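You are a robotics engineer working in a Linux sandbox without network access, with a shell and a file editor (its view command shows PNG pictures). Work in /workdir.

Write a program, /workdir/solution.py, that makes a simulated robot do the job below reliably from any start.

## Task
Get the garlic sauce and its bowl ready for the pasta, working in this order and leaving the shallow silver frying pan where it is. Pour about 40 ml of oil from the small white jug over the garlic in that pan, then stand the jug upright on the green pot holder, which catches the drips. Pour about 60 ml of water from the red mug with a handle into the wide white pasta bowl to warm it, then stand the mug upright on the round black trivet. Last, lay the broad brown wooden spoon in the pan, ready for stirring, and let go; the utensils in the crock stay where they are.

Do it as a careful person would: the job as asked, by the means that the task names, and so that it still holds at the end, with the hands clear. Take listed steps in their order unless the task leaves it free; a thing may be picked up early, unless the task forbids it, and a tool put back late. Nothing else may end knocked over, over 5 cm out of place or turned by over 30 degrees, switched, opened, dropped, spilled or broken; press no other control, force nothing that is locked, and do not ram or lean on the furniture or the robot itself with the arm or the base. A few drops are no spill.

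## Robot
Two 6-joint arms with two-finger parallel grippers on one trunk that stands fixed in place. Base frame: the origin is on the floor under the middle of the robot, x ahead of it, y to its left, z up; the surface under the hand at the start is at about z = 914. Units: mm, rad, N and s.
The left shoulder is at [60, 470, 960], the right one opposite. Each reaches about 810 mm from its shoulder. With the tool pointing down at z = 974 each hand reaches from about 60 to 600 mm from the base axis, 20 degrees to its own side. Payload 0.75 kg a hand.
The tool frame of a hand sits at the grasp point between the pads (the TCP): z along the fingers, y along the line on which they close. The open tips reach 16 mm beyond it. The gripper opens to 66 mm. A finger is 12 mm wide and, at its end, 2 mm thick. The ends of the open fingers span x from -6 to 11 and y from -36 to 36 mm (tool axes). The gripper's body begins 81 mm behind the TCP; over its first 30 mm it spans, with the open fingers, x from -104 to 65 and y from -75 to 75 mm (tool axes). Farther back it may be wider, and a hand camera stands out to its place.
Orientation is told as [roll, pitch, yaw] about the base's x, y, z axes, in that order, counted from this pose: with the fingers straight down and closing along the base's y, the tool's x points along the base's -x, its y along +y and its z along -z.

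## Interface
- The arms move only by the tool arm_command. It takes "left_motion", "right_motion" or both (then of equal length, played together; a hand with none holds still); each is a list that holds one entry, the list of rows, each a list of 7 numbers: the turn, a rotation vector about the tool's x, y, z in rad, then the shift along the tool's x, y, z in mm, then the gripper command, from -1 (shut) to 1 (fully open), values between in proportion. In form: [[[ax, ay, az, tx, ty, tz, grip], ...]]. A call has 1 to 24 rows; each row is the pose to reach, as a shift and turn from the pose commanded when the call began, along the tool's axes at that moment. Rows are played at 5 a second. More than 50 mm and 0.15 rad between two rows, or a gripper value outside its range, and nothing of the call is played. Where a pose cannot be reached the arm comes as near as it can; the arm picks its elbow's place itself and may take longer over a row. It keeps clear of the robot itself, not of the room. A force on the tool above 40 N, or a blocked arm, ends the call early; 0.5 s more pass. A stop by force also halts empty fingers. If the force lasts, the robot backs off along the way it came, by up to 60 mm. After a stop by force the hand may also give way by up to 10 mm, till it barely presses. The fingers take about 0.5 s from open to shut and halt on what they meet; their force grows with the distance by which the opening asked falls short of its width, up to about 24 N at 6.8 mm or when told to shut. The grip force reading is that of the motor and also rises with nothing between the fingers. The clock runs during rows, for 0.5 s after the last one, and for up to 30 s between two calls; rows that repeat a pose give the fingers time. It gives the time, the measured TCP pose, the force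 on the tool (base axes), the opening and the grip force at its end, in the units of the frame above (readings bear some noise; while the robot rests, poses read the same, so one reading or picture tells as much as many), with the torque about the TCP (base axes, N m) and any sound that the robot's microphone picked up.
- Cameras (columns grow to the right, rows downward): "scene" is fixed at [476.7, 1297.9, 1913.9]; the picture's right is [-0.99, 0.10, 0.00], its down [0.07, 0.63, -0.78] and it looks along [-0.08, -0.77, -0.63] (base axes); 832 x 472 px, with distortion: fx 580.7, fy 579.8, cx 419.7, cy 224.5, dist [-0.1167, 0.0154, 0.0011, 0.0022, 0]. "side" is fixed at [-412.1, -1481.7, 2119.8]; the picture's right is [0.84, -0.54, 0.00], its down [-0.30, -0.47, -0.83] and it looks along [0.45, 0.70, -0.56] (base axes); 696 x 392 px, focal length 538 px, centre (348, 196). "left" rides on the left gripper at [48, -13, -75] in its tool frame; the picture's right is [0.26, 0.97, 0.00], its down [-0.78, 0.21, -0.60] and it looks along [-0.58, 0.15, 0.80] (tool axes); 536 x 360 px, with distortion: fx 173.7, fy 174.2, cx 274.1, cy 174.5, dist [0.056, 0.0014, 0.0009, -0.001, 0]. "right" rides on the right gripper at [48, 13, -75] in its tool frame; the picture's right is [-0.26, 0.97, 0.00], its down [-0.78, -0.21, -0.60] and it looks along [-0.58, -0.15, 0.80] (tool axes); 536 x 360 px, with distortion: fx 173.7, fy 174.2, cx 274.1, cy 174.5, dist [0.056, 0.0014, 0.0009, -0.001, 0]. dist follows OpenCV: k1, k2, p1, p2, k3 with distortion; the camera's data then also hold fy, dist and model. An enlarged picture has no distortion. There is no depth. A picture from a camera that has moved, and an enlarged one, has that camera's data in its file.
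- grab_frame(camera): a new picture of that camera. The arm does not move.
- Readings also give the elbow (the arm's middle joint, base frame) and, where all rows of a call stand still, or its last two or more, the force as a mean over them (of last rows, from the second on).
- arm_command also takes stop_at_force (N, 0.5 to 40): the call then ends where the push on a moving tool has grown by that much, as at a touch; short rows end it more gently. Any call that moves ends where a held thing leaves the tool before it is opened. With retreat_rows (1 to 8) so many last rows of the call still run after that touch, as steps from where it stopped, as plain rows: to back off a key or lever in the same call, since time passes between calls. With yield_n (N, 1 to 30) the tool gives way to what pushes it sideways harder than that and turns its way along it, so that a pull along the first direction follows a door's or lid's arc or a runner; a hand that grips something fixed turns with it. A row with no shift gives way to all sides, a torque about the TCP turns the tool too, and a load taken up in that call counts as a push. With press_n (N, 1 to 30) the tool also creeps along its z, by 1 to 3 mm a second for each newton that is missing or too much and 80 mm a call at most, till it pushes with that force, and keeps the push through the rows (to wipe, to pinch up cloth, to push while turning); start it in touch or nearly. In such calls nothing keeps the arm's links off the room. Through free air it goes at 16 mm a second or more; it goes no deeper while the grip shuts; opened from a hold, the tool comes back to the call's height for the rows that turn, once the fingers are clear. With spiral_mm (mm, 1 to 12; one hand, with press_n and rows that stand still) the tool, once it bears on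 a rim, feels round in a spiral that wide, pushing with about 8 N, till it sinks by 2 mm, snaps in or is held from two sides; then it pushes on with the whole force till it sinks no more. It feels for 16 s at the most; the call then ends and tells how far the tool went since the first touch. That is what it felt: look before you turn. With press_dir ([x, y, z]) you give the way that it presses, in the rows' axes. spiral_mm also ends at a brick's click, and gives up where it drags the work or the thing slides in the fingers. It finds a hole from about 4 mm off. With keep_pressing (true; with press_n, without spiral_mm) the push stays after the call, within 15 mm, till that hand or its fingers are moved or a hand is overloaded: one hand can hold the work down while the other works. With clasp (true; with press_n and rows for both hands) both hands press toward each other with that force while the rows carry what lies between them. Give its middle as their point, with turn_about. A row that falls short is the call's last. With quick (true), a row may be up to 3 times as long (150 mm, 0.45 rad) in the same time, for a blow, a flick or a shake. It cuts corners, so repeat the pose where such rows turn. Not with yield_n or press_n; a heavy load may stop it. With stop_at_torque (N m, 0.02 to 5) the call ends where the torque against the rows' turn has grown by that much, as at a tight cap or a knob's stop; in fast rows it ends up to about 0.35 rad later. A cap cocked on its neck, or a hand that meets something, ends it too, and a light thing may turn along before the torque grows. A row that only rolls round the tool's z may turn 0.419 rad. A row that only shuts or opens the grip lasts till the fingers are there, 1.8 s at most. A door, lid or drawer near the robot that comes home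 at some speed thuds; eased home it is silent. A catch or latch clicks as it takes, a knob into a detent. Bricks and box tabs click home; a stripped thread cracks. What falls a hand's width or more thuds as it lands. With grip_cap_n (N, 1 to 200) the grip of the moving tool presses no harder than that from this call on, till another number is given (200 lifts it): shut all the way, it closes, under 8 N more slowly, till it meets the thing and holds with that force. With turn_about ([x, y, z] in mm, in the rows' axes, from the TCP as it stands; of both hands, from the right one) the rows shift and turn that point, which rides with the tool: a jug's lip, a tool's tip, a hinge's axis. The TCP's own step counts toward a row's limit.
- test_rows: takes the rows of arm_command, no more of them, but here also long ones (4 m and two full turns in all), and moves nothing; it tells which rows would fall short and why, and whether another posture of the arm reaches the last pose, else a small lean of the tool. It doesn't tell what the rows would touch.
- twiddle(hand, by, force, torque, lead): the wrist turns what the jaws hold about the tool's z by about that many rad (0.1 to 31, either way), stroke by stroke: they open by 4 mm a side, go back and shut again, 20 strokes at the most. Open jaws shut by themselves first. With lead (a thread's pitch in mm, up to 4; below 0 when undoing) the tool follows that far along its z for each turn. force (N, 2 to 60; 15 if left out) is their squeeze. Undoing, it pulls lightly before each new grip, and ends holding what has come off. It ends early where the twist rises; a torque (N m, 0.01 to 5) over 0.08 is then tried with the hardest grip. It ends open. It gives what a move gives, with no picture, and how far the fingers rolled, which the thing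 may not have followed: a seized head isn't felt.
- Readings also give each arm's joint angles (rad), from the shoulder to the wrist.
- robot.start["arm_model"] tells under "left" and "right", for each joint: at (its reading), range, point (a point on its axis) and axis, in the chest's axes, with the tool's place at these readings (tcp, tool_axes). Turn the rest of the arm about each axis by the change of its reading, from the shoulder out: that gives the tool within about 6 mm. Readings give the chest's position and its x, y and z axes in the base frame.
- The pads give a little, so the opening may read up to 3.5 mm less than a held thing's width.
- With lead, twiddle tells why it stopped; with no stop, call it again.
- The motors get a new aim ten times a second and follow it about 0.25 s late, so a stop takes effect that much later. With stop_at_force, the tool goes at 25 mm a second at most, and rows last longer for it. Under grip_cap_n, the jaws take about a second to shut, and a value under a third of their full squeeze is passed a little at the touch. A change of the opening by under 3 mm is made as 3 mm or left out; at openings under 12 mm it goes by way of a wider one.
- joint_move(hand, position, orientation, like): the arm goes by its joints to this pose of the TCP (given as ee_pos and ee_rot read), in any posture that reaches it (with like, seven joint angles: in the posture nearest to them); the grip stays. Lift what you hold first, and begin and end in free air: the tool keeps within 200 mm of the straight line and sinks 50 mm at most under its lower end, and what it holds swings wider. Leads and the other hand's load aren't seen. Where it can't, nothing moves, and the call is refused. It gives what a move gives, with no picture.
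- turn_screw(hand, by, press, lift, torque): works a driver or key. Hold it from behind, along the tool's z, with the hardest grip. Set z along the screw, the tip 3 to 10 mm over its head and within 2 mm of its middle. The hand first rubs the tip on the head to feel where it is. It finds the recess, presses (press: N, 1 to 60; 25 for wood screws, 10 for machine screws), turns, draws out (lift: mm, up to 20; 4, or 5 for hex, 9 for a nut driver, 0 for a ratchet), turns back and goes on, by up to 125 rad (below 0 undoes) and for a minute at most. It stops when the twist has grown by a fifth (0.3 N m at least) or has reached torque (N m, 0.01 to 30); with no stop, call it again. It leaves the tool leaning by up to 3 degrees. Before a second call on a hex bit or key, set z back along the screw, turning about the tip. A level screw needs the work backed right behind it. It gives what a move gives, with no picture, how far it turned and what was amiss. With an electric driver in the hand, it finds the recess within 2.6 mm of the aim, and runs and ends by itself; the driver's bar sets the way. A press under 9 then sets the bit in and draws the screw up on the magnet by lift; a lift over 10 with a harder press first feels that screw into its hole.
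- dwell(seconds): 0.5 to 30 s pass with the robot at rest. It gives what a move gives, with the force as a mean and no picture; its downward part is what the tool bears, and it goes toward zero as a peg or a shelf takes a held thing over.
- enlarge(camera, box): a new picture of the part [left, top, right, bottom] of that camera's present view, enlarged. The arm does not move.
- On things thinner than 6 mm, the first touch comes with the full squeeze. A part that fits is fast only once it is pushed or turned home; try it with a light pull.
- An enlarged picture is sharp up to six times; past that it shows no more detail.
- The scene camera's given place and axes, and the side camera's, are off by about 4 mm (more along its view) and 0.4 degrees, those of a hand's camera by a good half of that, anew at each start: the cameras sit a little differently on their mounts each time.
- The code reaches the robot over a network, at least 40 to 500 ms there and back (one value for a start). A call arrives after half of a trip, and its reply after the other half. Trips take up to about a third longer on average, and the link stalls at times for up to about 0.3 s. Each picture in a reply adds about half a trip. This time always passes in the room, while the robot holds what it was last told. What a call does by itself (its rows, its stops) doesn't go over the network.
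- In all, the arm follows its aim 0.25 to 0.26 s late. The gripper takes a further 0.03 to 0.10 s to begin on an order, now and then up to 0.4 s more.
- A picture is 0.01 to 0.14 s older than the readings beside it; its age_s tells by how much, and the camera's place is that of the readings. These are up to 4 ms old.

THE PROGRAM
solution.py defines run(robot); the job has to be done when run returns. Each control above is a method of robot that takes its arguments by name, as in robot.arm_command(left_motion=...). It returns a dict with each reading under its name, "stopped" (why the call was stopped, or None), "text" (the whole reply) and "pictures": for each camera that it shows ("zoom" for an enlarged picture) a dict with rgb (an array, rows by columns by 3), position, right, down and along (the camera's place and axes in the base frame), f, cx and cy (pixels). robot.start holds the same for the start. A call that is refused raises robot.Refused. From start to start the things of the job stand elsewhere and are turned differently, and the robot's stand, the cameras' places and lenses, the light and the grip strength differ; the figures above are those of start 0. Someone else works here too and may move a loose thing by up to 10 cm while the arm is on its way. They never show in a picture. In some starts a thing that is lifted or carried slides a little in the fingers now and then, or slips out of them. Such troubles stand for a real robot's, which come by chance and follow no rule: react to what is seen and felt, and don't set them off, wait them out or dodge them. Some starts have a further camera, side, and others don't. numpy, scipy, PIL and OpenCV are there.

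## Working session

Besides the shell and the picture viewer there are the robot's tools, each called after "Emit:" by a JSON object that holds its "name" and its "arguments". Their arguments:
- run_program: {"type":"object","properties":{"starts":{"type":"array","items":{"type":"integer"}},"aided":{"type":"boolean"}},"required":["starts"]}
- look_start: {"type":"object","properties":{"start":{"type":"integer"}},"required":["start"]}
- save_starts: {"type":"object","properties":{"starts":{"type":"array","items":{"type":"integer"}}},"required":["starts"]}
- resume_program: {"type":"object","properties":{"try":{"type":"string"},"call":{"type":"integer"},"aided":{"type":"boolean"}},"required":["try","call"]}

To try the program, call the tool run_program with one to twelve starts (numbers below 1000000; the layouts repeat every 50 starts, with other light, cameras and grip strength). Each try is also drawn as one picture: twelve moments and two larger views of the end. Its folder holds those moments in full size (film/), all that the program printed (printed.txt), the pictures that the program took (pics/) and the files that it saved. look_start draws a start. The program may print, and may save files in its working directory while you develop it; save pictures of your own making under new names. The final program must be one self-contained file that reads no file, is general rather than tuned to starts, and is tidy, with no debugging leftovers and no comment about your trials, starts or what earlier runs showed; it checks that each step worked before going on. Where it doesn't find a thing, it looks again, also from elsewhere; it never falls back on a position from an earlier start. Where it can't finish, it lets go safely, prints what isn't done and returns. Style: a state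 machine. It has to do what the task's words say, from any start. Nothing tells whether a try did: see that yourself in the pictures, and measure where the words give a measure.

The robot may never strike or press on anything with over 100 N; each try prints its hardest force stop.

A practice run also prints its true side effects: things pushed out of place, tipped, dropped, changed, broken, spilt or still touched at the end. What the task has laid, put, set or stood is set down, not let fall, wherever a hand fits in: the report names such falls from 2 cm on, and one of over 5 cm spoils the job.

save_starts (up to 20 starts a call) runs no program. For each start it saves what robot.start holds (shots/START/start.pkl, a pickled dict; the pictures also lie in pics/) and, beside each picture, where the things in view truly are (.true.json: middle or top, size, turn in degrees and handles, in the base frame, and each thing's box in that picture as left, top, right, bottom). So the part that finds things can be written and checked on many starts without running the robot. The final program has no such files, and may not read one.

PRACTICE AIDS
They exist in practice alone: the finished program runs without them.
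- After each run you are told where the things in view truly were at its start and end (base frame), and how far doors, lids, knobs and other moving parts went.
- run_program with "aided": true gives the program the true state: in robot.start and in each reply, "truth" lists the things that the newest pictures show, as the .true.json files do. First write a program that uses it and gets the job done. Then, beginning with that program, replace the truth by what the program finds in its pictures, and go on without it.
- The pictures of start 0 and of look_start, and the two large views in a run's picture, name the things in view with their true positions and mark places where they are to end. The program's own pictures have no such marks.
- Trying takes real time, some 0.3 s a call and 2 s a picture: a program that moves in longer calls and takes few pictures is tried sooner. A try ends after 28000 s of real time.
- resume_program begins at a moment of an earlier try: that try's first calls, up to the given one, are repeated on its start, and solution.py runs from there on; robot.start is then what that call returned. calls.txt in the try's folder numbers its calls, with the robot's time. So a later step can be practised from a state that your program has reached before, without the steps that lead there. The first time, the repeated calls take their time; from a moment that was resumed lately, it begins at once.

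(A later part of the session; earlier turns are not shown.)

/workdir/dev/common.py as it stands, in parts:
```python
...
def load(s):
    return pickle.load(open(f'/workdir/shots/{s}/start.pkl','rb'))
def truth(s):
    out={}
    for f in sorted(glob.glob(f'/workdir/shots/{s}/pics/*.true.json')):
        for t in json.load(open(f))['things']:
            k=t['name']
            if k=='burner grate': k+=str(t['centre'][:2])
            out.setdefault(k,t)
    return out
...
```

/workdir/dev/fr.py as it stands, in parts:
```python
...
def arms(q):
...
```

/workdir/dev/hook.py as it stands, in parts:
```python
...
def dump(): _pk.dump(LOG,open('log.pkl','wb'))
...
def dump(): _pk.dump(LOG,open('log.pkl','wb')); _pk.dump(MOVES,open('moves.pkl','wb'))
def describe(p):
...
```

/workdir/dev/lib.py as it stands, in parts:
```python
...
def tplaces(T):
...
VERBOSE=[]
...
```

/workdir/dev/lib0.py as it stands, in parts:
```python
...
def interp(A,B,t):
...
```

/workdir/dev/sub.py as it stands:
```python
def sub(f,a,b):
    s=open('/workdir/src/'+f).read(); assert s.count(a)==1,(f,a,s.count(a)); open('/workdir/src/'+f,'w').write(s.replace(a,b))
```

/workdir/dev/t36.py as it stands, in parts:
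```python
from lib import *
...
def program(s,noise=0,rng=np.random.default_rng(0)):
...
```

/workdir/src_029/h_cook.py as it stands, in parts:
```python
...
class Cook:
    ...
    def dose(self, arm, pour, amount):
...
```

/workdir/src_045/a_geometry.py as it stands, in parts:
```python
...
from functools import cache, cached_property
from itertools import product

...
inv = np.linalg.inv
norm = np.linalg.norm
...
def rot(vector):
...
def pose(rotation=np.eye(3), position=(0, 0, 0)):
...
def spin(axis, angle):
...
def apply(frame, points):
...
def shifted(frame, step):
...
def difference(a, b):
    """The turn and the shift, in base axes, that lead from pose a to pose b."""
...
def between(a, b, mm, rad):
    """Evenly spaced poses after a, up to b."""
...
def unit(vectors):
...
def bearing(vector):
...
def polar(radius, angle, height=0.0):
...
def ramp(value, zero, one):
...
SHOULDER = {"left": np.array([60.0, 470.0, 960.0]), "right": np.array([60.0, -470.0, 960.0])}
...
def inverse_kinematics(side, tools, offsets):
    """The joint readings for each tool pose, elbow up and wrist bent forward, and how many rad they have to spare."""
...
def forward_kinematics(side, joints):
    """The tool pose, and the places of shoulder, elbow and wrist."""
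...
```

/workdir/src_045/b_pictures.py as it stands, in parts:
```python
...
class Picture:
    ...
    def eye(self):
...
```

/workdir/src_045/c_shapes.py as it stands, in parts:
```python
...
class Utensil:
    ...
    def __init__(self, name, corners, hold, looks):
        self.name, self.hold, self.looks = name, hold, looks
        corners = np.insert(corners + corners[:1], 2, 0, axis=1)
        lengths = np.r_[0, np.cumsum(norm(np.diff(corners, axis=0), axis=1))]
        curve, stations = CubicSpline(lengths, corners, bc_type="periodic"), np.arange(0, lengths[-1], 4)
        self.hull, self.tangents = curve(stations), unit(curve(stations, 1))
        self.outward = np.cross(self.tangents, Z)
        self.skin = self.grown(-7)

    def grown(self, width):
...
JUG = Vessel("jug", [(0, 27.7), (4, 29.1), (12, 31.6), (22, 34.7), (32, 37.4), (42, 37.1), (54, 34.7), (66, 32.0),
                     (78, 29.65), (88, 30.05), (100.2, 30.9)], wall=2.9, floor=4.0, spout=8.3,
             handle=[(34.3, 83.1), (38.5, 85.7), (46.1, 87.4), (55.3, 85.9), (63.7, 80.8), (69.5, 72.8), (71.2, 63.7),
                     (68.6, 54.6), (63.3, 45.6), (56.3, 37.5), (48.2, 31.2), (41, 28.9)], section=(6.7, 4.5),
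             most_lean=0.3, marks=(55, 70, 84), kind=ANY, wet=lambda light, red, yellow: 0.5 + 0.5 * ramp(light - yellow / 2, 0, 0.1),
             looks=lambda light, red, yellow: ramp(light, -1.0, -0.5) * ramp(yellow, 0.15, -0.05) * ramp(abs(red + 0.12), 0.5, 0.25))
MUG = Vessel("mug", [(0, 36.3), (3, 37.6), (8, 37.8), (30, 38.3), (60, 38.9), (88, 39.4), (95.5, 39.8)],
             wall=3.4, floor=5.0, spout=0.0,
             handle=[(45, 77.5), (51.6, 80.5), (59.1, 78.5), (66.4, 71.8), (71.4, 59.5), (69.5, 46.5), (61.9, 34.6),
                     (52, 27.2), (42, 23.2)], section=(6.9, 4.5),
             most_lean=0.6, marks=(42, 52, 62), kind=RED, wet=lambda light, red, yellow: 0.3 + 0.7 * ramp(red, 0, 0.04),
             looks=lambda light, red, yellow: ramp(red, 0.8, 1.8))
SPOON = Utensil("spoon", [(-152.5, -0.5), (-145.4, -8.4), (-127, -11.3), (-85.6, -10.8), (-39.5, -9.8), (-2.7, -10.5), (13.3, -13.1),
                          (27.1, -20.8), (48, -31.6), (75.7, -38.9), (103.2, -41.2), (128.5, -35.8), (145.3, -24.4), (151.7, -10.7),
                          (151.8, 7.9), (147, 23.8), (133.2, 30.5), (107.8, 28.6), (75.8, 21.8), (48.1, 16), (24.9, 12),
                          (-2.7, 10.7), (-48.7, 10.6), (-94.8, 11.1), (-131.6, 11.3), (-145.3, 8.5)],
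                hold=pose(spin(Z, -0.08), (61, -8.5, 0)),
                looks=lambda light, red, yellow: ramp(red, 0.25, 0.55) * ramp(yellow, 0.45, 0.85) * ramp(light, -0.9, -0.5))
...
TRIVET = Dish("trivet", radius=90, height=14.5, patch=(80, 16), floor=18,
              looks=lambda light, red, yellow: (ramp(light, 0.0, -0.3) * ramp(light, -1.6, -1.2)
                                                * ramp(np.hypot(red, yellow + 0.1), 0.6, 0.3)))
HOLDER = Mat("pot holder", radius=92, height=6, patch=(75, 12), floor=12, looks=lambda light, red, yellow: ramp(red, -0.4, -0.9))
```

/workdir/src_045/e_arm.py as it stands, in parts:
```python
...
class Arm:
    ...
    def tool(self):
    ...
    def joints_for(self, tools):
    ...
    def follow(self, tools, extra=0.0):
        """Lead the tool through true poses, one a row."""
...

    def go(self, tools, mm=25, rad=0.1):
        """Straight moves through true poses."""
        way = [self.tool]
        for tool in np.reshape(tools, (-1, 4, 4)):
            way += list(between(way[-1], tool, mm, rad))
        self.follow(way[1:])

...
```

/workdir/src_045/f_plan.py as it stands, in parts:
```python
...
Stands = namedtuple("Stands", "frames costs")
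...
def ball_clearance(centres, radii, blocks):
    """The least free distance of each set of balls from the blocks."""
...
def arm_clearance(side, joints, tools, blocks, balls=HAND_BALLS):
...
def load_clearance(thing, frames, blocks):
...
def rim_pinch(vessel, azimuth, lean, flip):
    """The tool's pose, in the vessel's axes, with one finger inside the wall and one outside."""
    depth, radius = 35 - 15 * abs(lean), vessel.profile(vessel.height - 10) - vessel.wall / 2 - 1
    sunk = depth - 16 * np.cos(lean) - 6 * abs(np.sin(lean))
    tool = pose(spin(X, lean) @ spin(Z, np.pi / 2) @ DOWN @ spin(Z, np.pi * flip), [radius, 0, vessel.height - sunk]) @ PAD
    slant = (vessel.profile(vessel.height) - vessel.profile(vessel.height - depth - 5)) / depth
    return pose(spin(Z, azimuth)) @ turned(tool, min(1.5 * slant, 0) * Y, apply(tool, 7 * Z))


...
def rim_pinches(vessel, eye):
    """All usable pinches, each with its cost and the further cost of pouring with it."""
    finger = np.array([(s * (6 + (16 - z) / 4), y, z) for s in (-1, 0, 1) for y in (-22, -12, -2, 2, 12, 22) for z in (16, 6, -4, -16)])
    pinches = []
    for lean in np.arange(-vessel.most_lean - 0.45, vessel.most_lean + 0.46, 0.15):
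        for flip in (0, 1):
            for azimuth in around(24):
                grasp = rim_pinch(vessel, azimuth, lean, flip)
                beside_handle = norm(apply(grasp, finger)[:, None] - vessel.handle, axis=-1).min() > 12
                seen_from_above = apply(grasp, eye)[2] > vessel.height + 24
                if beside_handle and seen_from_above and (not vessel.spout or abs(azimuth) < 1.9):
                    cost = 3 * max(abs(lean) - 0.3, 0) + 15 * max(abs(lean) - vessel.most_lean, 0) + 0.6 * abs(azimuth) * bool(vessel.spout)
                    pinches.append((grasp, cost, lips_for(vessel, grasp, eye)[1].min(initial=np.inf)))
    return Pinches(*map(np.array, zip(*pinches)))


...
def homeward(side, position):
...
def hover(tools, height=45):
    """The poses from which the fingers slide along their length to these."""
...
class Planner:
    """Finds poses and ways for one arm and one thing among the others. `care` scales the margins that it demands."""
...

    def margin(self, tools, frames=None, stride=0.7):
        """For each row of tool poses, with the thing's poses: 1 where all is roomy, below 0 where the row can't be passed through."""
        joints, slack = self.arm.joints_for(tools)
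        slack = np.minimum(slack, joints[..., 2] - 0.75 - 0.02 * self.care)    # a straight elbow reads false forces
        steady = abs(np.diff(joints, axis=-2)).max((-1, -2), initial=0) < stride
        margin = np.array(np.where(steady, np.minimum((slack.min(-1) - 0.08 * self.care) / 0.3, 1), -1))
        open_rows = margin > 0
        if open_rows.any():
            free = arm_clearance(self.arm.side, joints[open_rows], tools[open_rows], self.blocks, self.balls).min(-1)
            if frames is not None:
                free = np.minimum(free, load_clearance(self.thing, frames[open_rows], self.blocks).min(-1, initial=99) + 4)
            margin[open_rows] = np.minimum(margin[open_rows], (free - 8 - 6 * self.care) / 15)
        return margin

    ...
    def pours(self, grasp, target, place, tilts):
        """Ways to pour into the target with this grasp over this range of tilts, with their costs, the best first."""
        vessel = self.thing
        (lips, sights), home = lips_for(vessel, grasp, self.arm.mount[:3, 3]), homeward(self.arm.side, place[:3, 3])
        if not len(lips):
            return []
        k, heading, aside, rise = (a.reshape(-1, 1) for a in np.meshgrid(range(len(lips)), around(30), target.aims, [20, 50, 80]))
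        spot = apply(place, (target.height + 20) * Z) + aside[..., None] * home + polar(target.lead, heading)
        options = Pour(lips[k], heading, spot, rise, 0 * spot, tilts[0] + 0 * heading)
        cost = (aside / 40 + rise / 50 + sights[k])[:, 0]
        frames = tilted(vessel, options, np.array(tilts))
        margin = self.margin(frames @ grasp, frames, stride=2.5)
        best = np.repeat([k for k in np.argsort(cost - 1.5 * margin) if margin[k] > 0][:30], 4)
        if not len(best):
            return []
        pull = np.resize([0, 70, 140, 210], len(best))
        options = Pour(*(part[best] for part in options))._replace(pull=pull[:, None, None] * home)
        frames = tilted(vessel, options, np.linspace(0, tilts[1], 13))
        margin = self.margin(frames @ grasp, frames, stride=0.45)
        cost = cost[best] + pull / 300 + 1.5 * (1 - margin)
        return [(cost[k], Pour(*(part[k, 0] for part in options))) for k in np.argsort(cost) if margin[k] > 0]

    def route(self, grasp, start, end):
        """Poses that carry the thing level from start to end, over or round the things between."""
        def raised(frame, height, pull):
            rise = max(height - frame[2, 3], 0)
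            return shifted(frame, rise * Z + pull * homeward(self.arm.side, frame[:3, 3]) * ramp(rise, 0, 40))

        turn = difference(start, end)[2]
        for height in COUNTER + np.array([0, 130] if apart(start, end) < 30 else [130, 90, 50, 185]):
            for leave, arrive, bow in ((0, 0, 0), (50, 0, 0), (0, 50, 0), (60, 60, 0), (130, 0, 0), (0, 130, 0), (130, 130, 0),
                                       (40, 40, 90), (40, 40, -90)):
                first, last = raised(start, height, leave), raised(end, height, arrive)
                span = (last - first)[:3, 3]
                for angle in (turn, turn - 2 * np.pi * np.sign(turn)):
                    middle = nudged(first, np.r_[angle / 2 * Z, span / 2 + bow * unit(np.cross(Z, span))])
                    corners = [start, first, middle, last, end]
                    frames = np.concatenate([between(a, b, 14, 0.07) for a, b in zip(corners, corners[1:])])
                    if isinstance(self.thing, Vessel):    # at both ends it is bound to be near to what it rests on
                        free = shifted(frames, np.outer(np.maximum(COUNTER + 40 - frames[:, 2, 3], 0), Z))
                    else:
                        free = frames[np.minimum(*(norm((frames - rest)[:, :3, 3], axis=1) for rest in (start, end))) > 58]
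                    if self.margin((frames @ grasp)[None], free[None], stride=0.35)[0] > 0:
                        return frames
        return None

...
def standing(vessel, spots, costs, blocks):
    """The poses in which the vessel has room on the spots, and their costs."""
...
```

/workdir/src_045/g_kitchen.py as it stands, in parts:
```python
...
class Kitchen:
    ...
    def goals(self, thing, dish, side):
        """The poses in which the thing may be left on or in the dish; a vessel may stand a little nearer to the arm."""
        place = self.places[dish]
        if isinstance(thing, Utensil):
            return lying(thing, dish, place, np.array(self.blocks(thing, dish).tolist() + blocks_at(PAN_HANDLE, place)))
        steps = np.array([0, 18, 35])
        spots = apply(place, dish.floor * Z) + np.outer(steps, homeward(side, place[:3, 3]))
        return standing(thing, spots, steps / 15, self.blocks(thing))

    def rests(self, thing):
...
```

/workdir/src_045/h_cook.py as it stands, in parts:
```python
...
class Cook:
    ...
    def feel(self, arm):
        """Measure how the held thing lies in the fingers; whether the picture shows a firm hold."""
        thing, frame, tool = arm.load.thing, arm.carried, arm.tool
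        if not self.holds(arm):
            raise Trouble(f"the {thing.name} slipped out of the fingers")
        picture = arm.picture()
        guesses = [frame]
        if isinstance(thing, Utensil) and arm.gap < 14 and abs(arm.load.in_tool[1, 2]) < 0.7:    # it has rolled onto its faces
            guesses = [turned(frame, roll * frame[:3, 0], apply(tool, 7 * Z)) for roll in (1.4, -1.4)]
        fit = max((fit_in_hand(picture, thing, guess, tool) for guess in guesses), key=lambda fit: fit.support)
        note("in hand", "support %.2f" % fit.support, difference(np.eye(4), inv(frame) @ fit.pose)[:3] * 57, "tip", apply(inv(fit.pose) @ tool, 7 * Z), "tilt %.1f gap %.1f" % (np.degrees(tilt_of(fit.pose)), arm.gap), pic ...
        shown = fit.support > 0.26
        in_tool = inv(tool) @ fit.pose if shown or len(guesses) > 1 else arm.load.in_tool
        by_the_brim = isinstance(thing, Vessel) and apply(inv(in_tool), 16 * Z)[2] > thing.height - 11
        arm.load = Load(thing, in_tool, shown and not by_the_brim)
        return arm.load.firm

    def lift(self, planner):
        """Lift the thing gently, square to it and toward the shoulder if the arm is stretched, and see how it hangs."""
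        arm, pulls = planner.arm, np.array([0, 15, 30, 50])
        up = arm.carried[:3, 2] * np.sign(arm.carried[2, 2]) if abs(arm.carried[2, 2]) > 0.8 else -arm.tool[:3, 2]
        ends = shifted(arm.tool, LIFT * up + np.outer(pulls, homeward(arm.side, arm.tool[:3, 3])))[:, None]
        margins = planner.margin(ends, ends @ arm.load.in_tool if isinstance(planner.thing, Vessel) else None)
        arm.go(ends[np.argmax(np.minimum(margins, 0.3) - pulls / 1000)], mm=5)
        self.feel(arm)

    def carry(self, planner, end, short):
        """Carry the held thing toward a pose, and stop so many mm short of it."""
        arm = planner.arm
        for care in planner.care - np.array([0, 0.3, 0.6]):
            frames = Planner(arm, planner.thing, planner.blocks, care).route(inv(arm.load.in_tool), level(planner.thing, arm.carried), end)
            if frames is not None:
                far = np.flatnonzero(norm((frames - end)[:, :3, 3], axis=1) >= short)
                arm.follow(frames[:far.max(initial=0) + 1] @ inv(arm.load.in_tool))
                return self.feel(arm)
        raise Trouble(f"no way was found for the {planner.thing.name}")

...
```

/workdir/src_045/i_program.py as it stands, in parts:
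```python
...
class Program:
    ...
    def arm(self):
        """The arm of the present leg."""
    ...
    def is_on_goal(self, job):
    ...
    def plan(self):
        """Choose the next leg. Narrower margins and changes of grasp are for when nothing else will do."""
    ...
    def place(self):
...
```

```bash
cd /workdir/dev; export OMP_NUM_THREADS=1; cat > t61.py <<'E'
from lib import *
def jac(side,q):
    T=forward_kinematics(side,q)[0]; J=np.zeros((6,6))
    for i in range(6):
        d=difference(T,forward_kinematics(side,q+1e-5*np.eye(6)[i])[0])/1e-5; J[:,i]=np.r_[d[3:]/1000,d[:3]]
    return J
rows=[]
for d in sorted(glob.glob('/workdir/runs/04[345]*')):
    M=pickle.load(open(d+'/moves.pkl','rb'))
    for a,m in zip(M,M[1:]):
        if m['control']=='dwell': continue
        side=m['args'].get('hand') or ('left' if 'left_motion' in m['args'] else 'right')
        q0,q=(np.delete(x['read'][side+'_joint angles'],2) for x in (a,m))
        F=np.r_[m['read'][side+'_contact_force'],m['read'][side+'_torque']]
        tau=jac(side,q).T@F; dq=q-q0
        if m['control']=='arm_command':
            r=np.array(m['args'][side+'_motion'][0]); T=m['before'][side]@pose(rot(r[:,:3]),r[:,3:6]); Q=inverse_kinematics(side,np.concatenate([m['before'][side][None],T]),np.zeros(6))[0]
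            dq=Q[-1]-Q[max(len(Q)-5,0)]
        rows.append((d[-12:],m['control'],q,dq,tau,F,m['read']['stopped'],bool(m['load'][side])))
pickle.dump(rows,open('fr.pkl','wb'))
for r in rows:
    if r[6]: print(r[0],r[1][:5],'q',r[2][1:3],'dq',r[3][1:3],'tau',r[4],'|F| %.0f'%norm(r[5][:3]))
for j in range(6):
  for ld in (False,True):
    o=[]
    for s in (-1,1):
        t=np.array([r[4][j] for r in rows if not r[6] and r[7]==ld and s*r[3][j]>0.03]); o.append('%+d: n%3d %s'%(s,len(t),np.percentile(t,[5,50,95])))
    print(j,ld,*o)
E
python3 t61.py
```

```text
s/044_start2 arm_c q [0.82 0.65] dq [-0.06  0.07] tau [-1.26  5.67  8.25  0.12  6.02  0.01] |F| 35
s/044_start2 arm_c q [0.82 0.67] dq [-0.09  0.06] tau [-1.65  4.67  7.86  0.    5.98  0.05] |F| 36
/045_start30 arm_c q [0.68 0.77] dq [-0.09  0.12] tau [-1.96  4.68  7.17  0.47  5.48 -0.08] |F| 26
/045_start30 arm_c q [0.67 0.83] dq [-0.08  0.1 ] tau [-1.93  5.43  7.54  0.53  4.9  -0.04] |F| 27
/045_start30 arm_c q [0.66 0.85] dq [-0.06  0.05] tau [-0.17  2.99  4.5   0.35  2.98 -0.12] |F| 16
/045_start30 arm_c q [0.64 0.86] dq [-0.05  0.05] tau [-2.29  5.34  8.6   0.4   5.84 -0.13] |F| 32
/045_start30 arm_c q [0.62 0.89] dq [-0.05  0.05] tau [-2.18  5.34  8.56  0.41  5.65 -0.17] |F| 31
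/045_start30 arm_c q [0.75 0.63] dq [-0.05  0.02] tau [-1.02 -3.83 -5.36  0.21 -4.02  0.01] |F| 23
/045_start30 arm_c q [0.7  0.69] dq [-0.06  0.06] tau [ 1.08  6.26  8.89 -0.49  6.67  0.03] |F| 34
/045_start30 arm_c q [0.68 0.7 ] dq [-0.06  0.06] tau [1.04 3.07 5.   0.01 3.9  0.1 ] |F| 21
0 False -1: n146 [-0.75  0.31  0.81] +1: n117 [-1.3  -0.33  1.02]
0 True -1: n 24 [-0.55  0.93  1.95] +1: n 22 [-3.21 -0.7   1.64]
1 False -1: n197 [-1.13 -0.28  3.96] +1: n193 [-3.23  1.    2.22]
1 True -1: n 41 [0.01 1.2  5.97] +1: n 80 [-1.98  1.74  4.4 ]
2 False -1: n150 [2.14 4.62 5.9 ] +1: n146 [-5.82 -4.25 -2.1 ]
2 True -1: n 56 [3.08 6.19 7.97] +1: n102 [-4.96 -2.13 -0.49]
3 False -1: n 74 [-0.16  0.23  0.8 ] +1: n135 [-0.96  0.01  0.34]
3 True -1: n 93 [-0.33 -0.03  1.15] +1: n 42 [-0.35  0.14  1.1 ]
4 False -1: n145 [-4.24  2.52  4.08] +1: n144 [-3.88 -2.25  3.96]
4 True -1: n103 [-3.95 -0.54  4.81] +1: n 61 [-4.96  0.93  5.31]
5 False -1: n122 [-0.03  0.02  0.1 ] +1: n116 [-0.09 -0.03  0.02]
5 True -1: n 59 [-0.12 -0.01  0.07] +1: n103 [-0.06  0.05  0.12]
```

```bash
cd /workdir/dev; export OMP_NUM_THREADS=1; sed -i 's#runs/04\[345\]\*#runs/0[34][0-9]*#' t61.py; sed -i "s#    M=pickle.load(open(d+'/moves.pkl','rb'))#    try: M=pickle.load(open(d+'/moves.pkl','rb'))\n    except Exception: continue#" t61.py; python3 t61.py >/dev/null; cat > t62.py <<'E'
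from lib import *
rows=pickle.load(open('fr.pkl','rb')); print(len(rows))
for lo,hi in ((.55,.8),(.8,.95),(.95,1.1),(1.1,1.3),(1.3,1.6)):
  for ld in (False,True):
    o=[]
    for s1,s2 in ((-1,1),(1,-1),(1,1),(-1,-1)):
        t=np.array([norm(r[5][:3]) for r in rows if not r[6] and r[7]==ld and lo<r[2][2]<hi and s1*r[3][1]>0.004 and s2*r[3][2]>0.004]); o.append('%+d%+d n%3d %-16s'%(s1,s2,len(t),np.percentile(t,[50,100]).round() if len(t) else ''))
    print(lo,hi,int(ld),*o)
E
python3 t62.py
```

```text
2277
0.55 0.8 0 -1+1 n 12 [30. 36.]        +1-1 n 21 [28. 31.]        +1+1 n  0                  -1-1 n  1 [15. 15.]       
0.55 0.8 1 -1+1 n  2 [26. 30.]        +1-1 n 11 [32. 34.]        +1+1 n  0                  -1-1 n  0                 
0.8 0.95 0 -1+1 n  9 [28. 34.]        +1-1 n 25 [24. 29.]        +1+1 n  9 [13. 29.]        -1-1 n  4 [10. 20.]       
0.8 0.95 1 -1+1 n  9 [28. 32.]        +1-1 n 12 [26. 32.]        +1+1 n  5 [4. 9.]          -1-1 n  3 [11. 15.]       
0.95 1.1 0 -1+1 n  8 [26. 29.]        +1-1 n 23 [22. 28.]        +1+1 n  7 [ 8. 18.]        -1-1 n 12 [ 9. 21.]       
0.95 1.1 1 -1+1 n 26 [26. 31.]        +1-1 n 32 [25. 27.]        +1+1 n 16 [ 6. 18.]        -1-1 n  3 [13. 14.]       
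1.1 1.3 0 -1+1 n 27 [22. 25.]        +1-1 n 47 [19. 23.]        +1+1 n 24 [ 7. 11.]        -1-1 n 23 [ 9. 13.]       
1.1 1.3 1 -1+1 n 53 [23. 30.]        +1-1 n 39 [22. 26.]        +1+1 n 51 [ 6. 22.]        -1-1 n 27 [11. 14.]       
1.3 1.6 0 -1+1 n181 [16. 25.]        +1-1 n313 [16. 33.]        +1+1 n 57 [ 8. 26.]        -1-1 n 46 [10. 23.]       
1.3 1.6 1 -1+1 n 39 [20. 26.]        +1-1 n 26 [21. 22.]        +1+1 n 43 [ 4. 13.]        -1-1 n 40 [11. 14.]       
```

```bash
cd /workdir/dev; export OMP_NUM_THREADS=1; cat > t63.py <<'E'
from lib import *
for d in sorted(glob.glob('/workdir/runs/04[345]*')):
    M=pickle.load(open(d+'/moves.pkl','rb')); last=None; n=0
    for m in M:
        for side,l in m['load'].items():
            if l and l[0]=='mug':
                G=inv(l[1]); tang=unit(np.cross(G[:3,1],Z)); tang*=np.sign(tang@G[:3,2]); pad=apply(G,3.2*X)
                lean=np.arctan2(G[:3,2]@tang,-G[2,2]); D=MUG.height-min(apply(G,(3.2+x,0,16))[2] for x in (-6,6))
                row=np.array([lean,pad@tang,D,m['read'][side+'_finger_gap'],np.degrees(G[2,1]*np.sign(G[:3,1]@pad))])
                if last is None or (abs(row-last)>[.05,2,2,1,3]).any(): print(d[-11:],'t %.0f lean %.2f s %.1f D %.1f gap %.1f hang %.1f'%(m['read']['t'],*row)); last=row
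E
python3 t63.py; python3 - <<'E'
import sys; sys.path.insert(0,'/workdir/dev')
from lib import *
for s in range(40):
    T=truth(s); P=tplaces(T); d=np.array(T['frying pan']['centre'][:2],int)-[429,-192]
    r=[norm((P[k][:3,3]-SHOULDER['left'])[:2]) for k in (MUG,TRIVET)]
    if r[0]>600: print(s,d,np.round(r),end='; ')
E
```

```text
/043_start3 t 196 lean 0.44 s -0.6 D 28.8 gap 6.6 hang 1.4
/043_start3 t 214 lean 0.45 s -0.8 D 26.2 gap 6.6 hang 0.0
/044_start2 t 748 lean 0.90 s 1.4 D 15.9 gap 7.2 hang 1.4
/044_start2 t 780 lean 0.86 s -1.4 D 15.1 gap 6.8 hang -0.7
045_start16 t 239 lean 0.30 s 0.7 D 28.9 gap 5.6 hang 0.3
045_start16 t 272 lean 0.26 s 0.8 D 26.9 gap 4.8 hang -2.1
045_start16 t 335 lean 0.24 s 0.6 D 26.7 gap 3.6 hang -1.5
045_start16 t 341 lean 0.20 s -1.2 D 23.9 gap 3.6 hang -5.6
045_start18 t 206 lean 0.58 s 0.2 D 23.0 gap 5.8 hang -1.4
045_start18 t 234 lean 0.53 s -1.9 D 25.2 gap 5.1 hang 2.6
045_start18 t 256 lean 0.50 s -1.1 D 27.2 gap 5.1 hang 2.5
045_start18 t 281 lean 0.51 s -1.8 D 25.1 gap 4.4 hang 2.2
045_start18 t 288 lean 0.46 s -2.2 D 23.8 gap 4.4 hang -1.6
045_start30 t 426 lean 0.88 s 4.8 D 17.6 gap 8.2 hang 1.8
045_start30 t 458 lean 0.82 s -0.7 D 16.1 gap 8.0 hang -1.2
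045_start30 t 475 lean 0.77 s -1.2 D 16.5 gap 7.6 hang -1.7
045_start30 t 487 lean 0.78 s -1.0 D 17.2 gap 5.9 hang -1.7
045_start30 t 501 lean 0.60 s -3.7 D 16.5 gap 5.9 hang -2.9
045_start30 t 559 lean 0.31 s -1.6 D 28.6 gap 4.0 hang 1.4
045_start30 t 583 lean 0.24 s -0.6 D 26.4 gap 3.6 hang -0.5
045_start30 t 588 lean 0.17 s -1.0 D 27.0 gap 3.6 hang -1.1
045_start30 t 592 lean 0.23 s -0.8 D 26.7 gap 3.6 hang -1.1
045_start30 t 655 lean 0.23 s -0.8 D 21.5 gap 3.4 hang -1.3
045_start30 t 727 lean 0.75 s 3.7 D 24.2 gap 6.8 hang 1.1
045_start30 t 733 lean 0.74 s -1.4 D 22.8 gap 4.9 hang -0.6
045_start30 t 748 lean 0.55 s -2.8 D 21.0 gap 4.6 hang -2.9
045_start30 t 783 lean 0.50 s -4.4 D 18.8 gap 4.2 hang -4.4
2 [150 -50] [725. 725.]; 7 [0 0] [607. 568.]; 11 [ 0 50] [603. 557.]; 12 [50 50] [601. 607.]; 23 [0 0] [615. 568.]; 24 [  50 -150] [678. 666.]; 25 [   0 -100] [617. 600.]; 30 [ 100 -100] [710. 693.]; 32 [0 0] [610. 568.]; 34 [50 50] [669. 607.]; 38 [0 0] [612. 568.]; 39 [50  0] [625. 616.]; 
```

```bash
cd /workdir/dev; export OMP_NUM_THREADS=1; cat > p1.py <<'E'
from sub import sub
sub('a_geometry.py','from itertools import product','from itertools import groupby, product')
sub('c_shapes.py','''        self.skin = self.grown(-7)
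''','''        self.skin = np.vstack([self.grown(-7), apply(hold, list(product([0], (-31, 31), (-8, 8))))])    # with the fingertips
''')
sub('f_plan.py','[130, 90, 50, 185]','[130, 110, 90, 50, 185]')
sub('f_plan.py','''    depth, radius = 35 - 15 * abs(lean), vessel.profile(vessel.height - 10) - vessel.wall / 2 - 1
''','''    depth, radius = np.interp(abs(lean), (0, 0.75, 0.9), (35, 23.5, 18)), vessel.profile(vessel.height - 10) - vessel.wall / 2 - 1
''')
sub('f_plan.py','''    for lean in np.arange(-vessel.most_lean - 0.45, vessel.most_lean + 0.46, 0.15):
''','''    for lean in np.linspace(-0.9, 0.9, 13):
''')
sub('f_plan.py','''    def margin(self, tools, frames=None, stride=0.7):''','''    def margin(self, tools, frames=None, stride=0.7, least_elbow=0.68):''')
sub('f_plan.py','''joints[..., 2] - 0.75 - 0.02 * self.care)''','''joints[..., 2] - least_elbow - 0.07 * self.care)''')
sub('f_plan.py','''frames, stride=2.5)''','''frames, stride=2.5, least_elbow=0.85)''')
sub('f_plan.py','''frames, stride=0.45)''','''frames, stride=0.45, least_elbow=0.85)''')
sub('h_cook.py','thing.height - 11','thing.height - 9')
sub('e_arm.py','''    def go(self, tools, mm=25, rad=0.1):''','''    def bear(self, tools, rad):
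        """Lead the tool through true poses, but higher where the arm is stretched, by steps of so many rad.

        Shoulder and elbow then never turn against each other there, which would read as a force and stop the arm.
        """
        tools, way = np.concatenate([self.tool[None], tools]), []
        path = self.joints_for(tools)[0]
        for stretched, rows in groupby(range(len(path)), lambda row: path[row, 2] < 1.0):
            rows, raising = list(rows), 0
            if stretched and len(rows) > 1:
                corner = path[rows, 1:3].min(0) - 0.02
                up, down = (np.linspace(end, corner, int(max(end - corner) / rad) + 2) for end in path[[rows[0], rows[-1]], 1:3])
                rows, pairs = rows[:1] * len(up) + rows + rows[-1:] * len(down), np.vstack([up, [corner] * len(rows), down[::-1]])
                postures = np.array([path[rows], np.column_stack([path[rows, 0], pairs, path[rows, 3:]])]) + self.errors[:6]
                raising = np.diff(forward_kinematics(self.side, postures)[1][..., 2, :], axis=0)[0]
            way += list(shifted(tools[rows], raising))
        self.follow(way[1:])

    def go(self, tools, mm=25, rad=0.1):''')
sub('h_cook.py','''        arm.go(ends[np.argmax(np.minimum(margins, 0.3) - pulls / 1000)], mm=5)
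''','''        arm.bear(between(arm.tool, ends[np.argmax(np.minimum(margins, 0.3) - pulls / 1000), 0], 5, 0.1), 0.008)
''')
sub('h_cook.py','''arm.follow(frames[:far.max(initial=0) + 1] @ inv(arm.load.in_tool))''','''arm.bear(frames[:far.max(initial=0) + 1] @ inv(arm.load.in_tool), 0.025)''')
E
python3 p1.py; (timeout 550 python3 t58.py 1 "[2,30,24,34,25,39,12]" | cut -c1-150 > /tmp/a.txt &  timeout 550 python3 t36.py | cut -c1-150 > /tmp/b.txt; wait); cat /tmp/a.txt; awk '{$1=$1};1' /tmp/b.txt | cut -c1-140
```

```text
2 150 -50 care -0.5  left az   78 lean 0.90 sight 9.0 place [ 95.   0. 833.] 7s
2 150 -50 care 1  left az  -80 lean 0.30 sight 0.0 lip -180 head  -84 spot [561. 540. 978.] rise 20 pull   0 place [ 95.   0. 833.] 13s
2 150 -50 care 0.5  left az -177 lean 0.90 sight 9.0 place [726. 289. 932.] 20s
30 100 -100 no way was found for the mug
24 50 -150 care 1 right az  -63 lean 0.90 sight 9.0 place [ 95.   0. 833.] 35s
24 50 -150 care 1  left az -109 lean 0.60 sight 0.0 lip -180 head   60 spot [478. 467. 978.] rise 20 pull   0 place [644. 188. 932.] 35s
34 50 50 care 0  left az   56 lean 0.60 sight 0.0 lip -180 head   84 spot [477. 660. 978.] rise 20 pull   0 place [660. 380. 932.] 3s
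25 0 -100 care 1  left az   71 lean 0.45 sight 0.8 lip -166 head -132 spot [400. 484. 978.] rise 20 pull   0 place [610. 230. 932.] 3s
39 50 0 care 1  left az  -64 lean 0.60 sight 0.0 lip -180 head   84 spot [499. 676. 978.] rise 20 pull   0 place [660. 330. 932.] 1s
12 50 50 care 1  left az   86 lean 0.60 sight 0.0 lip -180 head   96 spot [496. 742. 978.] rise 20 pull   0 place [660. 380. 932.] 1s
0 -50 -50 [ 1. -1.] care 0.5 right axis [-0.3 -0.07 -0.95] cam 43 place [ 427. -223.23 975.37] yaw 90 roll -0.26 3.2s
1 -50 0 [4. 1.] care 0 right axis [-0.3 -0.07 -0.95] cam 43 place [ 462.12 -163.82 975.37] yaw 120 roll -0.26 4.7s
2 150 -50 [-3. 2.] care 0 right axis [-0.03 -0.32 -0.95] cam 107 place [ 662.12 -213.82 975.37] yaw 120 roll -0.26 3.8s
3 0 0 [8. 6.] care -0.5 right axis [-0.3 -0.07 -0.95] cam 43 place [ 512.12 -163.82 975.37] yaw 120 roll -0.26 6.2s
4 0 50 [-4. -8.] care 0.5 right axis [-0.3 -0.07 -0.95] cam 126 place [512.12 7.82 983.67] yaw -120 roll 0.49 3.9s
5 0 0 [-4. 0.] care 0.5 right axis [-0.3 -0.07 -0.95] cam 126 place [ 512.12 -163.82 975.37] yaw 120 roll -0.26 3.2s
8 0 50 [-14. -1.] care 1 right axis [-0.29 0.02 -0.96] cam 126 place [ 512.12 -113.82 982.07] yaw 120 roll -0.49 2.4s
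9 -50 50 [-7. -4.] care 1 right axis [-0.3 -0.07 -0.95] cam 126 place [408.82 14.84 975.48] yaw -75 roll 0.26 2.5s
10 -50 0 [-3. -2.] care 0.5 right axis [-0.3 -0.07 -0.95] cam 126 place [408.82 -35.16 970.1 ] yaw -75 roll 0.00 3.5s
12 50 50 [2. 6.] care 0 right axis [-0.3 -0.07 -0.95] cam 126 place [ 562.12 -113.82 982.07] yaw 120 roll -0.49 6.0s
16 -50 -50 [-1. 8.] care 0 right axis [-0.3 -0.07 -0.95] cam 126 place [ 462.12 -213.82 970.1 ] yaw 120 roll 0.00 4.5s
21 50 50 [-4. 2.] care 0.5 right axis [-0.3 -0.07 -0.95] cam 126 place [ 562.12 -113.82 982.07] yaw 120 roll -0.49 2.3s
24 50 -150 [5. 1.] care -0.5 right axis [-0.3 -0.07 -0.95] cam 126 place [ 562.12 -313.82 970.1 ] yaw 120 roll 0.00 6.3s
25 0 -100 [-4. -6.] care 0.5 right axis [-0.3 -0.07 -0.95] cam 126 place [ 512.12 -263.82 970.1 ] yaw 120 roll 0.00 3.1s
30 100 -100 [-3. 1.] care 0.5 right axis [-0.3 -0.07 -0.95] cam 126 place [ 612.12 -263.82 975.37] yaw 120 roll -0.26 2.1s
31 -50 50 [-6. -1.] care 1 right axis [-0.3 -0.07 -0.95] cam 126 place [408.82 14.84 975.48] yaw -75 roll 0.26 2.2s
39 50 0 [-1. 3.] care 0.5 right axis [-0.3 -0.07 -0.95] cam 126 place [562.12 -42.18 983.67] yaw -120 roll 0.49 2.8s
```

```bash
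cd /workdir/dev; export OMP_NUM_THREADS=1; cat > t64.py <<'E'
from t36 import *
s=3; p=program(s); P=p.places; P[JUG]=shifted(P[HOLDER],12*Z); P[MUG]=shifted(P[TRIVET],18*Z)
P[SPOON]=pose(spin(Y,-np.radians(21))@spin(Z,np.pi/2),[588,-494,943]); p.job=p.jobs[2]
p.plan(); leg=p.leg; print(leg.planner.care,describe(leg))
pl=Planner(leg.planner.arm,SPOON,leg.planner.blocks,1); arm=pl.arm; n=[0]
def margin(tools,frames=None,stride=.7,**k):
    q,sl=arm.joints_for(tools[0]); n[0]+=1
    if n[0]%2:
        lc=load_clearance(SPOON,frames[0],pl.blocks); k=lc.argmin()
        pts=apply(frames[0][k],SPOON.skin); j=np.argmin([ball_clearance(x[None],7,pl.blocks) for x in pts])
        print(n[0]//18,n[0]//2%9,'elbow %.2f'%q[:,2].min(),'slack %.2f'%sl.min(),'arm %.0f'%arm_clearance('right',q,tools[0],pl.blocks,pl.balls).min(),'load %.0f'%lc.min(),frames[0][k][:3,3].round(),SPOON.skin[j].round(),pts[j].round()) if n[0]<56 else 0
    return [-1]
pl.margin=margin; pl.route(leg.grasp,P[SPOON],leg.place)
for f in (P[SPOON],leg.place): print(arm.joints_for(f@leg.grasp),(f@leg.grasp)[:3,2])
E
python3 t64.py
```

```text
0.5 right axis [-0.3  -0.07 -0.95] cam 43 place [ 512.12 -163.82  975.37] yaw 120
0 0 elbow 0.78 slack 0.48 arm 13 load -11 [ 573. -431. 1044.] [-64.   4.   0.] [ 576. -494. 1043.]
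0 1 elbow 0.78 slack 0.48 arm 17 load -5 [ 527. -355. 1044.] [-146.   -0.    0.] [ 558. -497. 1044.]
0 2 elbow 1.02 slack 0.58 arm 13 load -13 [ 568. -444. 1044.] [-112.    4.    0.] [ 574. -556. 1042.]
0 3 elbow 1.02 slack 0.58 arm 17 load -4 [ 477. -264. 1044.] [63. 22. -8.] [ 436. -215. 1023.]
0 4 elbow 0.78 slack 0.48 arm 17 load 4 [ 483. -339. 1044.] [126.  24.   0.] [ 432. -222. 1035.]
0 5 elbow 1.02 slack 0.58 arm 13 load -13 [ 565. -462. 1044.] [-112.    4.    0.] [ 568. -574. 1042.]
0 6 elbow 1.02 slack 0.58 arm 17 load -8 [ 434. -217. 1025.] [8. 4. 0.] [ 427. -212. 1023.]
0 7 elbow 1.02 slack 0.58 arm 18 load -8 [ 459. -253. 1044.] [63. 22. -8.] [ 416. -204. 1023.]
0 8 elbow 0.89 slack 0.58 arm 18 load -22 [ 589. -359. 1044.] [-146.   -0.    0.] [ 618. -502. 1044.]
1 0 elbow 0.86 slack 0.57 arm 13 load -8 [ 582. -469. 1024.] [123. -30.   0.] [ 606. -344. 1035.]
1 1 elbow 0.86 slack 0.57 arm 17 load -2 [ 528. -369. 1024.] [-132.   -4.    0.] [ 558. -498. 1026.]
1 2 elbow 1.02 slack 0.58 arm 13 load -6 [ 588. -494. 1010.] [140. -20.   0.] [ 606. -354. 1018.]
1 3 elbow 1.02 slack 0.58 arm 17 load -9 [ 477. -264. 1024.] [63. 22.  8.] [ 431. -215. 1018.]
1 4 elbow 0.86 slack 0.57 arm 16 load -8 [ 483. -339. 1024.] [126.  24.   0.] [ 432. -222. 1015.]
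1 5 elbow 1.02 slack 0.58 arm 13 load -20 [ 473. -333. 1024.] [126.  24.   0.] [ 412. -221. 1010.]
1 6 elbow 1.02 slack 0.58 arm 16 load -20 [ 423. -325. 1024.] [63. 22. -8.] [ 385. -272. 1006.]
1 7 elbow 1.02 slack 0.58 arm 17 load -22 [ 450. -279. 1024.] [63. 22. -8.] [ 410. -228. 1004.]
1 8 elbow 0.98 slack 0.58 arm 17 load -22 [ 589. -359. 1024.] [-146.   -0.    0.] [ 618. -502. 1024.]
2 0 elbow 0.94 slack 0.58 arm 12 load -8 [ 582. -469. 1004.] [123. -30.   0.] [ 606. -344. 1015.]
2 1 elbow 0.94 slack 0.58 arm 12 load 1 [ 521. -273. 1004.] [63. 22. -8.] [ 482. -221.  985.]
2 2 elbow 1.02 slack 0.58 arm 11 load -6 [ 588. -494. 1004.] [140. -20.   0.] [ 606. -354. 1011.]
2 3 elbow 1.02 slack 0.58 arm 14 load 0 [ 491. -271. 1004.] [63. 22. -8.] [ 450. -220.  984.]
2 4 elbow 0.94 slack 0.58 arm 15 load -8 [ 483. -339. 1004.] [126.  24.   0.] [ 432. -222.  995.]
2 5 elbow 1.02 slack 0.58 arm 13 load -20 [ 461. -262. 1004.] [63. 22. -8.] [ 418. -215.  982.]
2 6 elbow 1.02 slack 0.58 arm 15 load -23 [ 449. -379. 1004.] [142.  19.   0.] [ 403. -244.  997.]
2 7 elbow 1.02 slack 0.58 arm 15 load -23 [ 447. -373. 1004.] [126.  24.   0.] [ 397. -254.  995.]
2 8 elbow 1.01 slack 0.58 arm 17 load -26 [ 594. -356. 1004.] [-146.   -0.    0.] [ 623. -499. 1004.]
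3 0 elbow 1.02 slack 0.58 arm -21 load -13 [ 527. -227.  973.] [8. 4. 0.] [ 520. -221.  971.]
(array([ 0.22,  0.42,  1.44, -0.49,  0.97, -0.98]), np.float64(0.7971546233963238)) [ 0.41 -0.3  -0.86]
(array([ 0.9 ,  0.64,  1.02, -0.58,  1.37, -1.  ]), np.float64(0.5778691001743548)) [ 0.5  -0.23 -0.83]
```

```bash
cd /workdir/dev; export OMP_NUM_THREADS=1; cat > p1.py <<'E'
from sub import sub
sub('f_plan.py','[130, 110, 90, 50, 185]','[130, 160, 90, 50, 185]')
sub('f_plan.py','''(130, 0, 0), (0, 130, 0), (130, 130, 0),
                                       (40, 40, 90), (40, 40, -90)):''','''(130, 30, 0), (30, 130, 0), (130, 70, 0),
                                       (130, 130, 0), (40, 40, 90), (40, 40, -90)):''')
E
python3 p1.py; cat > t65.py <<'E'
from t36 import *
s=30; p=program(s); P=p.places; P[JUG]=shifted(P[HOLDER],12*Z); p.job=p.jobs[1]; arm=p.arms['left']
blocks=p.kitchen.blocks(MUG); pl=Planner(arm,MUG,blocks,-.5); G=arm.pinches(MUG).grasps
tools=P[MUG]@G; q,sl=arm.joints_for(tools); qh,slh=arm.joints_for(hover(tools)); fr=arm_clearance('left',q,tools,blocks); 
for k in np.argsort(-q[:,2])[:10]: print('az %.0f lean %.2f'%(np.degrees(bearing(G[k,:3,3])),np.arccos(-G[k,2,2])),q[k],'%.2f %.2f %.0f'%(sl[k],slh[k],fr[k]))
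VERBOSE.append(1)
try: p.plan()
except Trouble: pass
E
(timeout 550 python3 t65.py > /tmp/a.txt &  timeout 550 python3 t36.py | cut -c1-150 > /tmp/b.txt; wait); cat /tmp/a.txt; awk '{$1=$1};1' /tmp/b.txt | cut -c1-140
```

```text
az 153 lean 0.90 [ 0.58  0.75  0.87 -0.3   0.67 -2.76] 0.30 0.36 -26
az -63 lean 0.90 [0.56 0.75 0.86 0.38 0.69 2.65] 0.41 0.48 -20
az -48 lean 0.90 [ 0.64  0.77  0.83 -0.04  0.65 -3.09] -0.04 -0.03 -22
az 138 lean 0.90 [0.51 0.78 0.8  0.13 0.67 2.98] 0.08 0.11 -18
az 168 lean 0.90 [ 0.66  0.79  0.79 -0.6   0.85 -2.33] 0.43 0.67 -14
az -78 lean 0.90 [0.49 0.81 0.75 0.64 0.9  2.27] 0.41 0.64 -14
az 154 lean 0.75 [ 0.58  0.88  0.56 -0.19  0.98 -2.87] 0.18 0.22 -23
az -64 lean 0.75 [0.57 0.88 0.55 0.24 0.99 2.79] 0.26 0.31 -18
az 123 lean 0.90 [0.44 0.93 0.52 0.44 0.89 2.58] 0.22 0.60 8
az -177 lean 0.90 [ 0.73  0.94  0.49 -0.73  1.16 -2.13] 0.20 0.46 27
plan 1 0 inf None
plan 0.5 0 inf None
plan 0 0 inf None
plan 1 1 inf None
plan 0.5 1 inf None
plan 0 1 inf None
plan -0.5 0 inf None
plan -0.5 1 inf None
0 -50 -50 [ 1. -1.] care 0.5 right axis [-0.3 -0.07 -0.95] cam 43 place [ 427. -223.23 975.37] yaw 90 roll -0.26 3.1s
1 -50 0 [4. 1.] care 0 right axis [-0.3 -0.07 -0.95] cam 43 place [ 462.12 -163.82 975.37] yaw 120 roll -0.26 4.4s
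2 150 -50 [-3. 2.] care 0 right axis [-0.03 -0.32 -0.95] cam 107 place [ 662.12 -213.82 975.37] yaw 120 roll -0.26 3.1s
3 0 0 [8. 6.] care -0.5 right axis [-0.3 -0.07 -0.95] cam 43 place [ 512.12 -163.82 975.37] yaw 120 roll -0.26 4.9s
4 0 50 [-4. -8.] care 0.5 right axis [-0.3 -0.07 -0.95] cam 126 place [458.82 14.84 975.48] yaw -75 roll 0.26 2.7s
5 0 0 [-4. 0.] care 0.5 right axis [-0.3 -0.07 -0.95] cam 126 place [477. -32.77 970.1 ] yaw -90 roll 0.00 2.5s
8 0 50 [-14. -1.] care 1 right axis [-0.29 0.02 -0.96] cam 126 place [512.12 7.82 975.48] yaw -120 roll 0.26 1.0s
9 -50 50 [-7. -4.] care 1 right axis [-0.3 -0.07 -0.95] cam 126 place [408.82 14.84 970.1 ] yaw -75 roll 0.00 1.2s
10 -50 0 [-3. -2.] care 0.5 right axis [-0.3 -0.07 -0.95] cam 126 place [408.82 -35.16 970.1 ] yaw -75 roll 0.00 2.7s
12 50 50 [2. 6.] care 0 right axis [-0.3 -0.07 -0.95] cam 126 place [562.12 7.82 975.48] yaw -120 roll 0.26 3.0s
16 -50 -50 [-1. 8.] care 0 right axis [-0.3 -0.07 -0.95] cam 126 place [ 462.12 -213.82 970.1 ] yaw 120 roll 0.00 4.8s
21 50 50 [-4. 2.] care 0.5 right axis [-0.3 -0.07 -0.95] cam 126 place [562.12 7.82 975.48] yaw -120 roll 0.26 1.9s
24 50 -150 [5. 1.] care -0.5 right axis [-0.3 -0.07 -0.95] cam 126 place [ 562.12 -313.82 970.1 ] yaw 120 roll 0.00 6.4s
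25 0 -100 [-4. -6.] care 0.5 right axis [-0.3 -0.07 -0.95] cam 126 place [ 512.12 -263.82 970.1 ] yaw 120 roll 0.00 3.1s
30 100 -100 [-3. 1.] care 0.5 right axis [-0.3 -0.07 -0.95] cam 126 place [ 612.12 -263.82 975.37] yaw 120 roll -0.26 2.4s
31 -50 50 [-6. -1.] care 1 right axis [-0.3 -0.07 -0.95] cam 126 place [408.82 14.84 970.1 ] yaw -75 roll 0.00 1.3s
39 50 0 [-1. 3.] care 0.5 right axis [-0.3 -0.07 -0.95] cam 126 place [508.82 -35.16 975.48] yaw -75 roll 0.26 2.3s
```

```bash
cd /workdir/dev; export OMP_NUM_THREADS=1; cat > p1.py <<'E'
from sub import sub
sub('g_kitchen.py','''        """The poses in which the thing may be left on or in the dish; a vessel may stand a little nearer to the arm."""
''','''        """The poses in which the thing may be left on or in the dish.

        A vessel may stand a little off the middle: nearer to the arm, or out of the hand's way to a far vessel.
        """
''')
sub('g_kitchen.py','''        steps = np.array([0, 18, 35])
        spots = apply(place, dish.floor * Z) + np.outer(steps, homeward(side, place[:3, 3]))
        return standing(thing, spots, steps / 15, self.blocks(thing))
''','''        steps = polar(np.array([0, 18, 35, 35, 35]), bearing(homeward(side, place[:3, 3])) + np.array([0, 0, 0, 1.3, -1.3]))
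        frames, costs = standing(thing, apply(place, dish.floor * Z) + steps, norm(steps, axis=1) / 15, self.blocks(thing))
        other = self.places[MUG][:3, 3]
        if thing is JUG and norm((other - SHOULDER[side])[:2]) > 690:
            lane = np.r_[other[:2], (other + 200 * homeward(side, other))[:2], 0, 0, 2000]
            costs = costs + 6 * ramp(load_clearance(thing, frames, lane[None]), 60, 10)
        return Stands(frames, costs)
''')
sub('h_cook.py','''        for care in planner.care - np.array([0, 0.3, 0.6]):''','''        for care in np.arange(2, planner.care - 0.6, -0.5):''')
E
python3 p1.py; cat > t66.py <<'E'
from t36 import *
for s in eval(sys.argv[1]):
    d=tuple(np.array(truth(s)['frying pan']['centre'][:2],int)-[429,-192])
    p=program(s); P=p.places
    for p.job in p.jobs[:2]:
      v=p.job.thing
      for _ in range(4):
        t=time.time()
        try: p.plan()
        except Trouble as e: print(s,*d,e,flush=True); break
        print(s,v.name,'care',p.leg.planner.care,describe(p.leg),'%.0fs'%(time.time()-t),flush=True); P[v]=p.leg.place
        if p.leg.pour: p.job.dose.poured=99
        p.leg=None
        if not p.job.pours and p.is_on_goal(p.job): break
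E
(timeout 550 python3 t66.py "[30,25]" > /tmp/a.txt &  timeout 550 python3 t66.py "[2,24]" > /tmp/b.txt; wait); cat /tmp/a.txt /tmp/b.txt | awk '{$1=$1};1'
```

```text
30 jug care 1 left az 51 lean 0.31 sight 9.0 place [ 95. 0. 833.] 14s
30 jug care 1 right az -51 lean 0.31 sight 2.7 lip -157 head -132 spot [ 577. -203. 997.] rise 50 pull 210 place [ 95. 0. 833.] 9s
30 jug care 1 left az 51 lean 0.31 sight 9.0 place [507. 264. 926.] 1s
30 mug care 0 left az 153 lean 0.90 sight 9.0 place [ 95. 0. 833.] 11s
30 mug care 0 left az -124 lean 0.60 sight 0.0 lip -180 head 72 spot [544. 519. 978.] rise 20 pull 0 place [677. 242. 932.] 4s
25 jug care 1 left az 51 lean 0.31 sight 2.7 place [ 95. 0. 833.] 12s
25 jug care 1 right az -38 lean 0.17 sight 1.3 lip -170 head 168 spot [ 477. -203. 997.] rise 50 pull 70 place [ 95. 0. 833.] 7s
25 jug care 1 left az 52 lean 0.17 sight 7.7 place [399. 230. 926.] 1s
25 mug care 1 left az 79 lean 0.45 sight 0.0 lip -180 head -60 spot [423. 482. 978.] rise 20 pull 0 place [610. 230. 932.] 3s
2 jug care 1 left az 51 lean 0.45 sight 9.0 place [ 95. 0. 833.] 14s
2 jug care 1 right az -51 lean 0.31 sight 2.7 lip -157 head -144 spot [ 585. -176. 997.] rise 80 pull 210 place [ 95. 0. 833.] 8s
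2 jug care 1 left az 51 lean 0.31 sight 9.0 place [552. 315. 926.] 1s
2 mug care 0 left az 63 lean 0.90 sight 9.0 place [ 95. 0. 833.] 8s
2 mug care 0.5 left az -55 lean 0.30 sight 0.0 lip -180 head -180 spot [539. 560. 978.] rise 20 pull 140 place [ 95. 0. 833.] 6s
2 mug care 0.5 left az -140 lean 0.00 sight 0.8 place [ 95. 0. 833.] 8s
2 mug care 0.5 left az -140 lean 0.00 sight 0.8 place [ 95. 0. 833.] 9s
24 jug care 1 left az -54 lean 0.31 sight 9.0 place [ 95. 0. 833.] 10s
24 jug care 1 right az -38 lean 0.17 sight 1.3 lip -170 head 144 spot [ 527. -253. 997.] rise 50 pull 70 place [ 95. 0. 833.] 6s
24 jug care 1 left az 38 lean 0.17 sight 3.5 place [449. 180. 926.] 1s
24 mug care 1 left az -123 lean 0.90 sight 9.0 place [ 95. 0. 833.] 17s
24 mug care 1 left az -79 lean 0.60 sight 0.0 lip -180 head 60 spot [478. 467. 978.] rise 20 pull 0 place [644. 188. 932.] 1s
```

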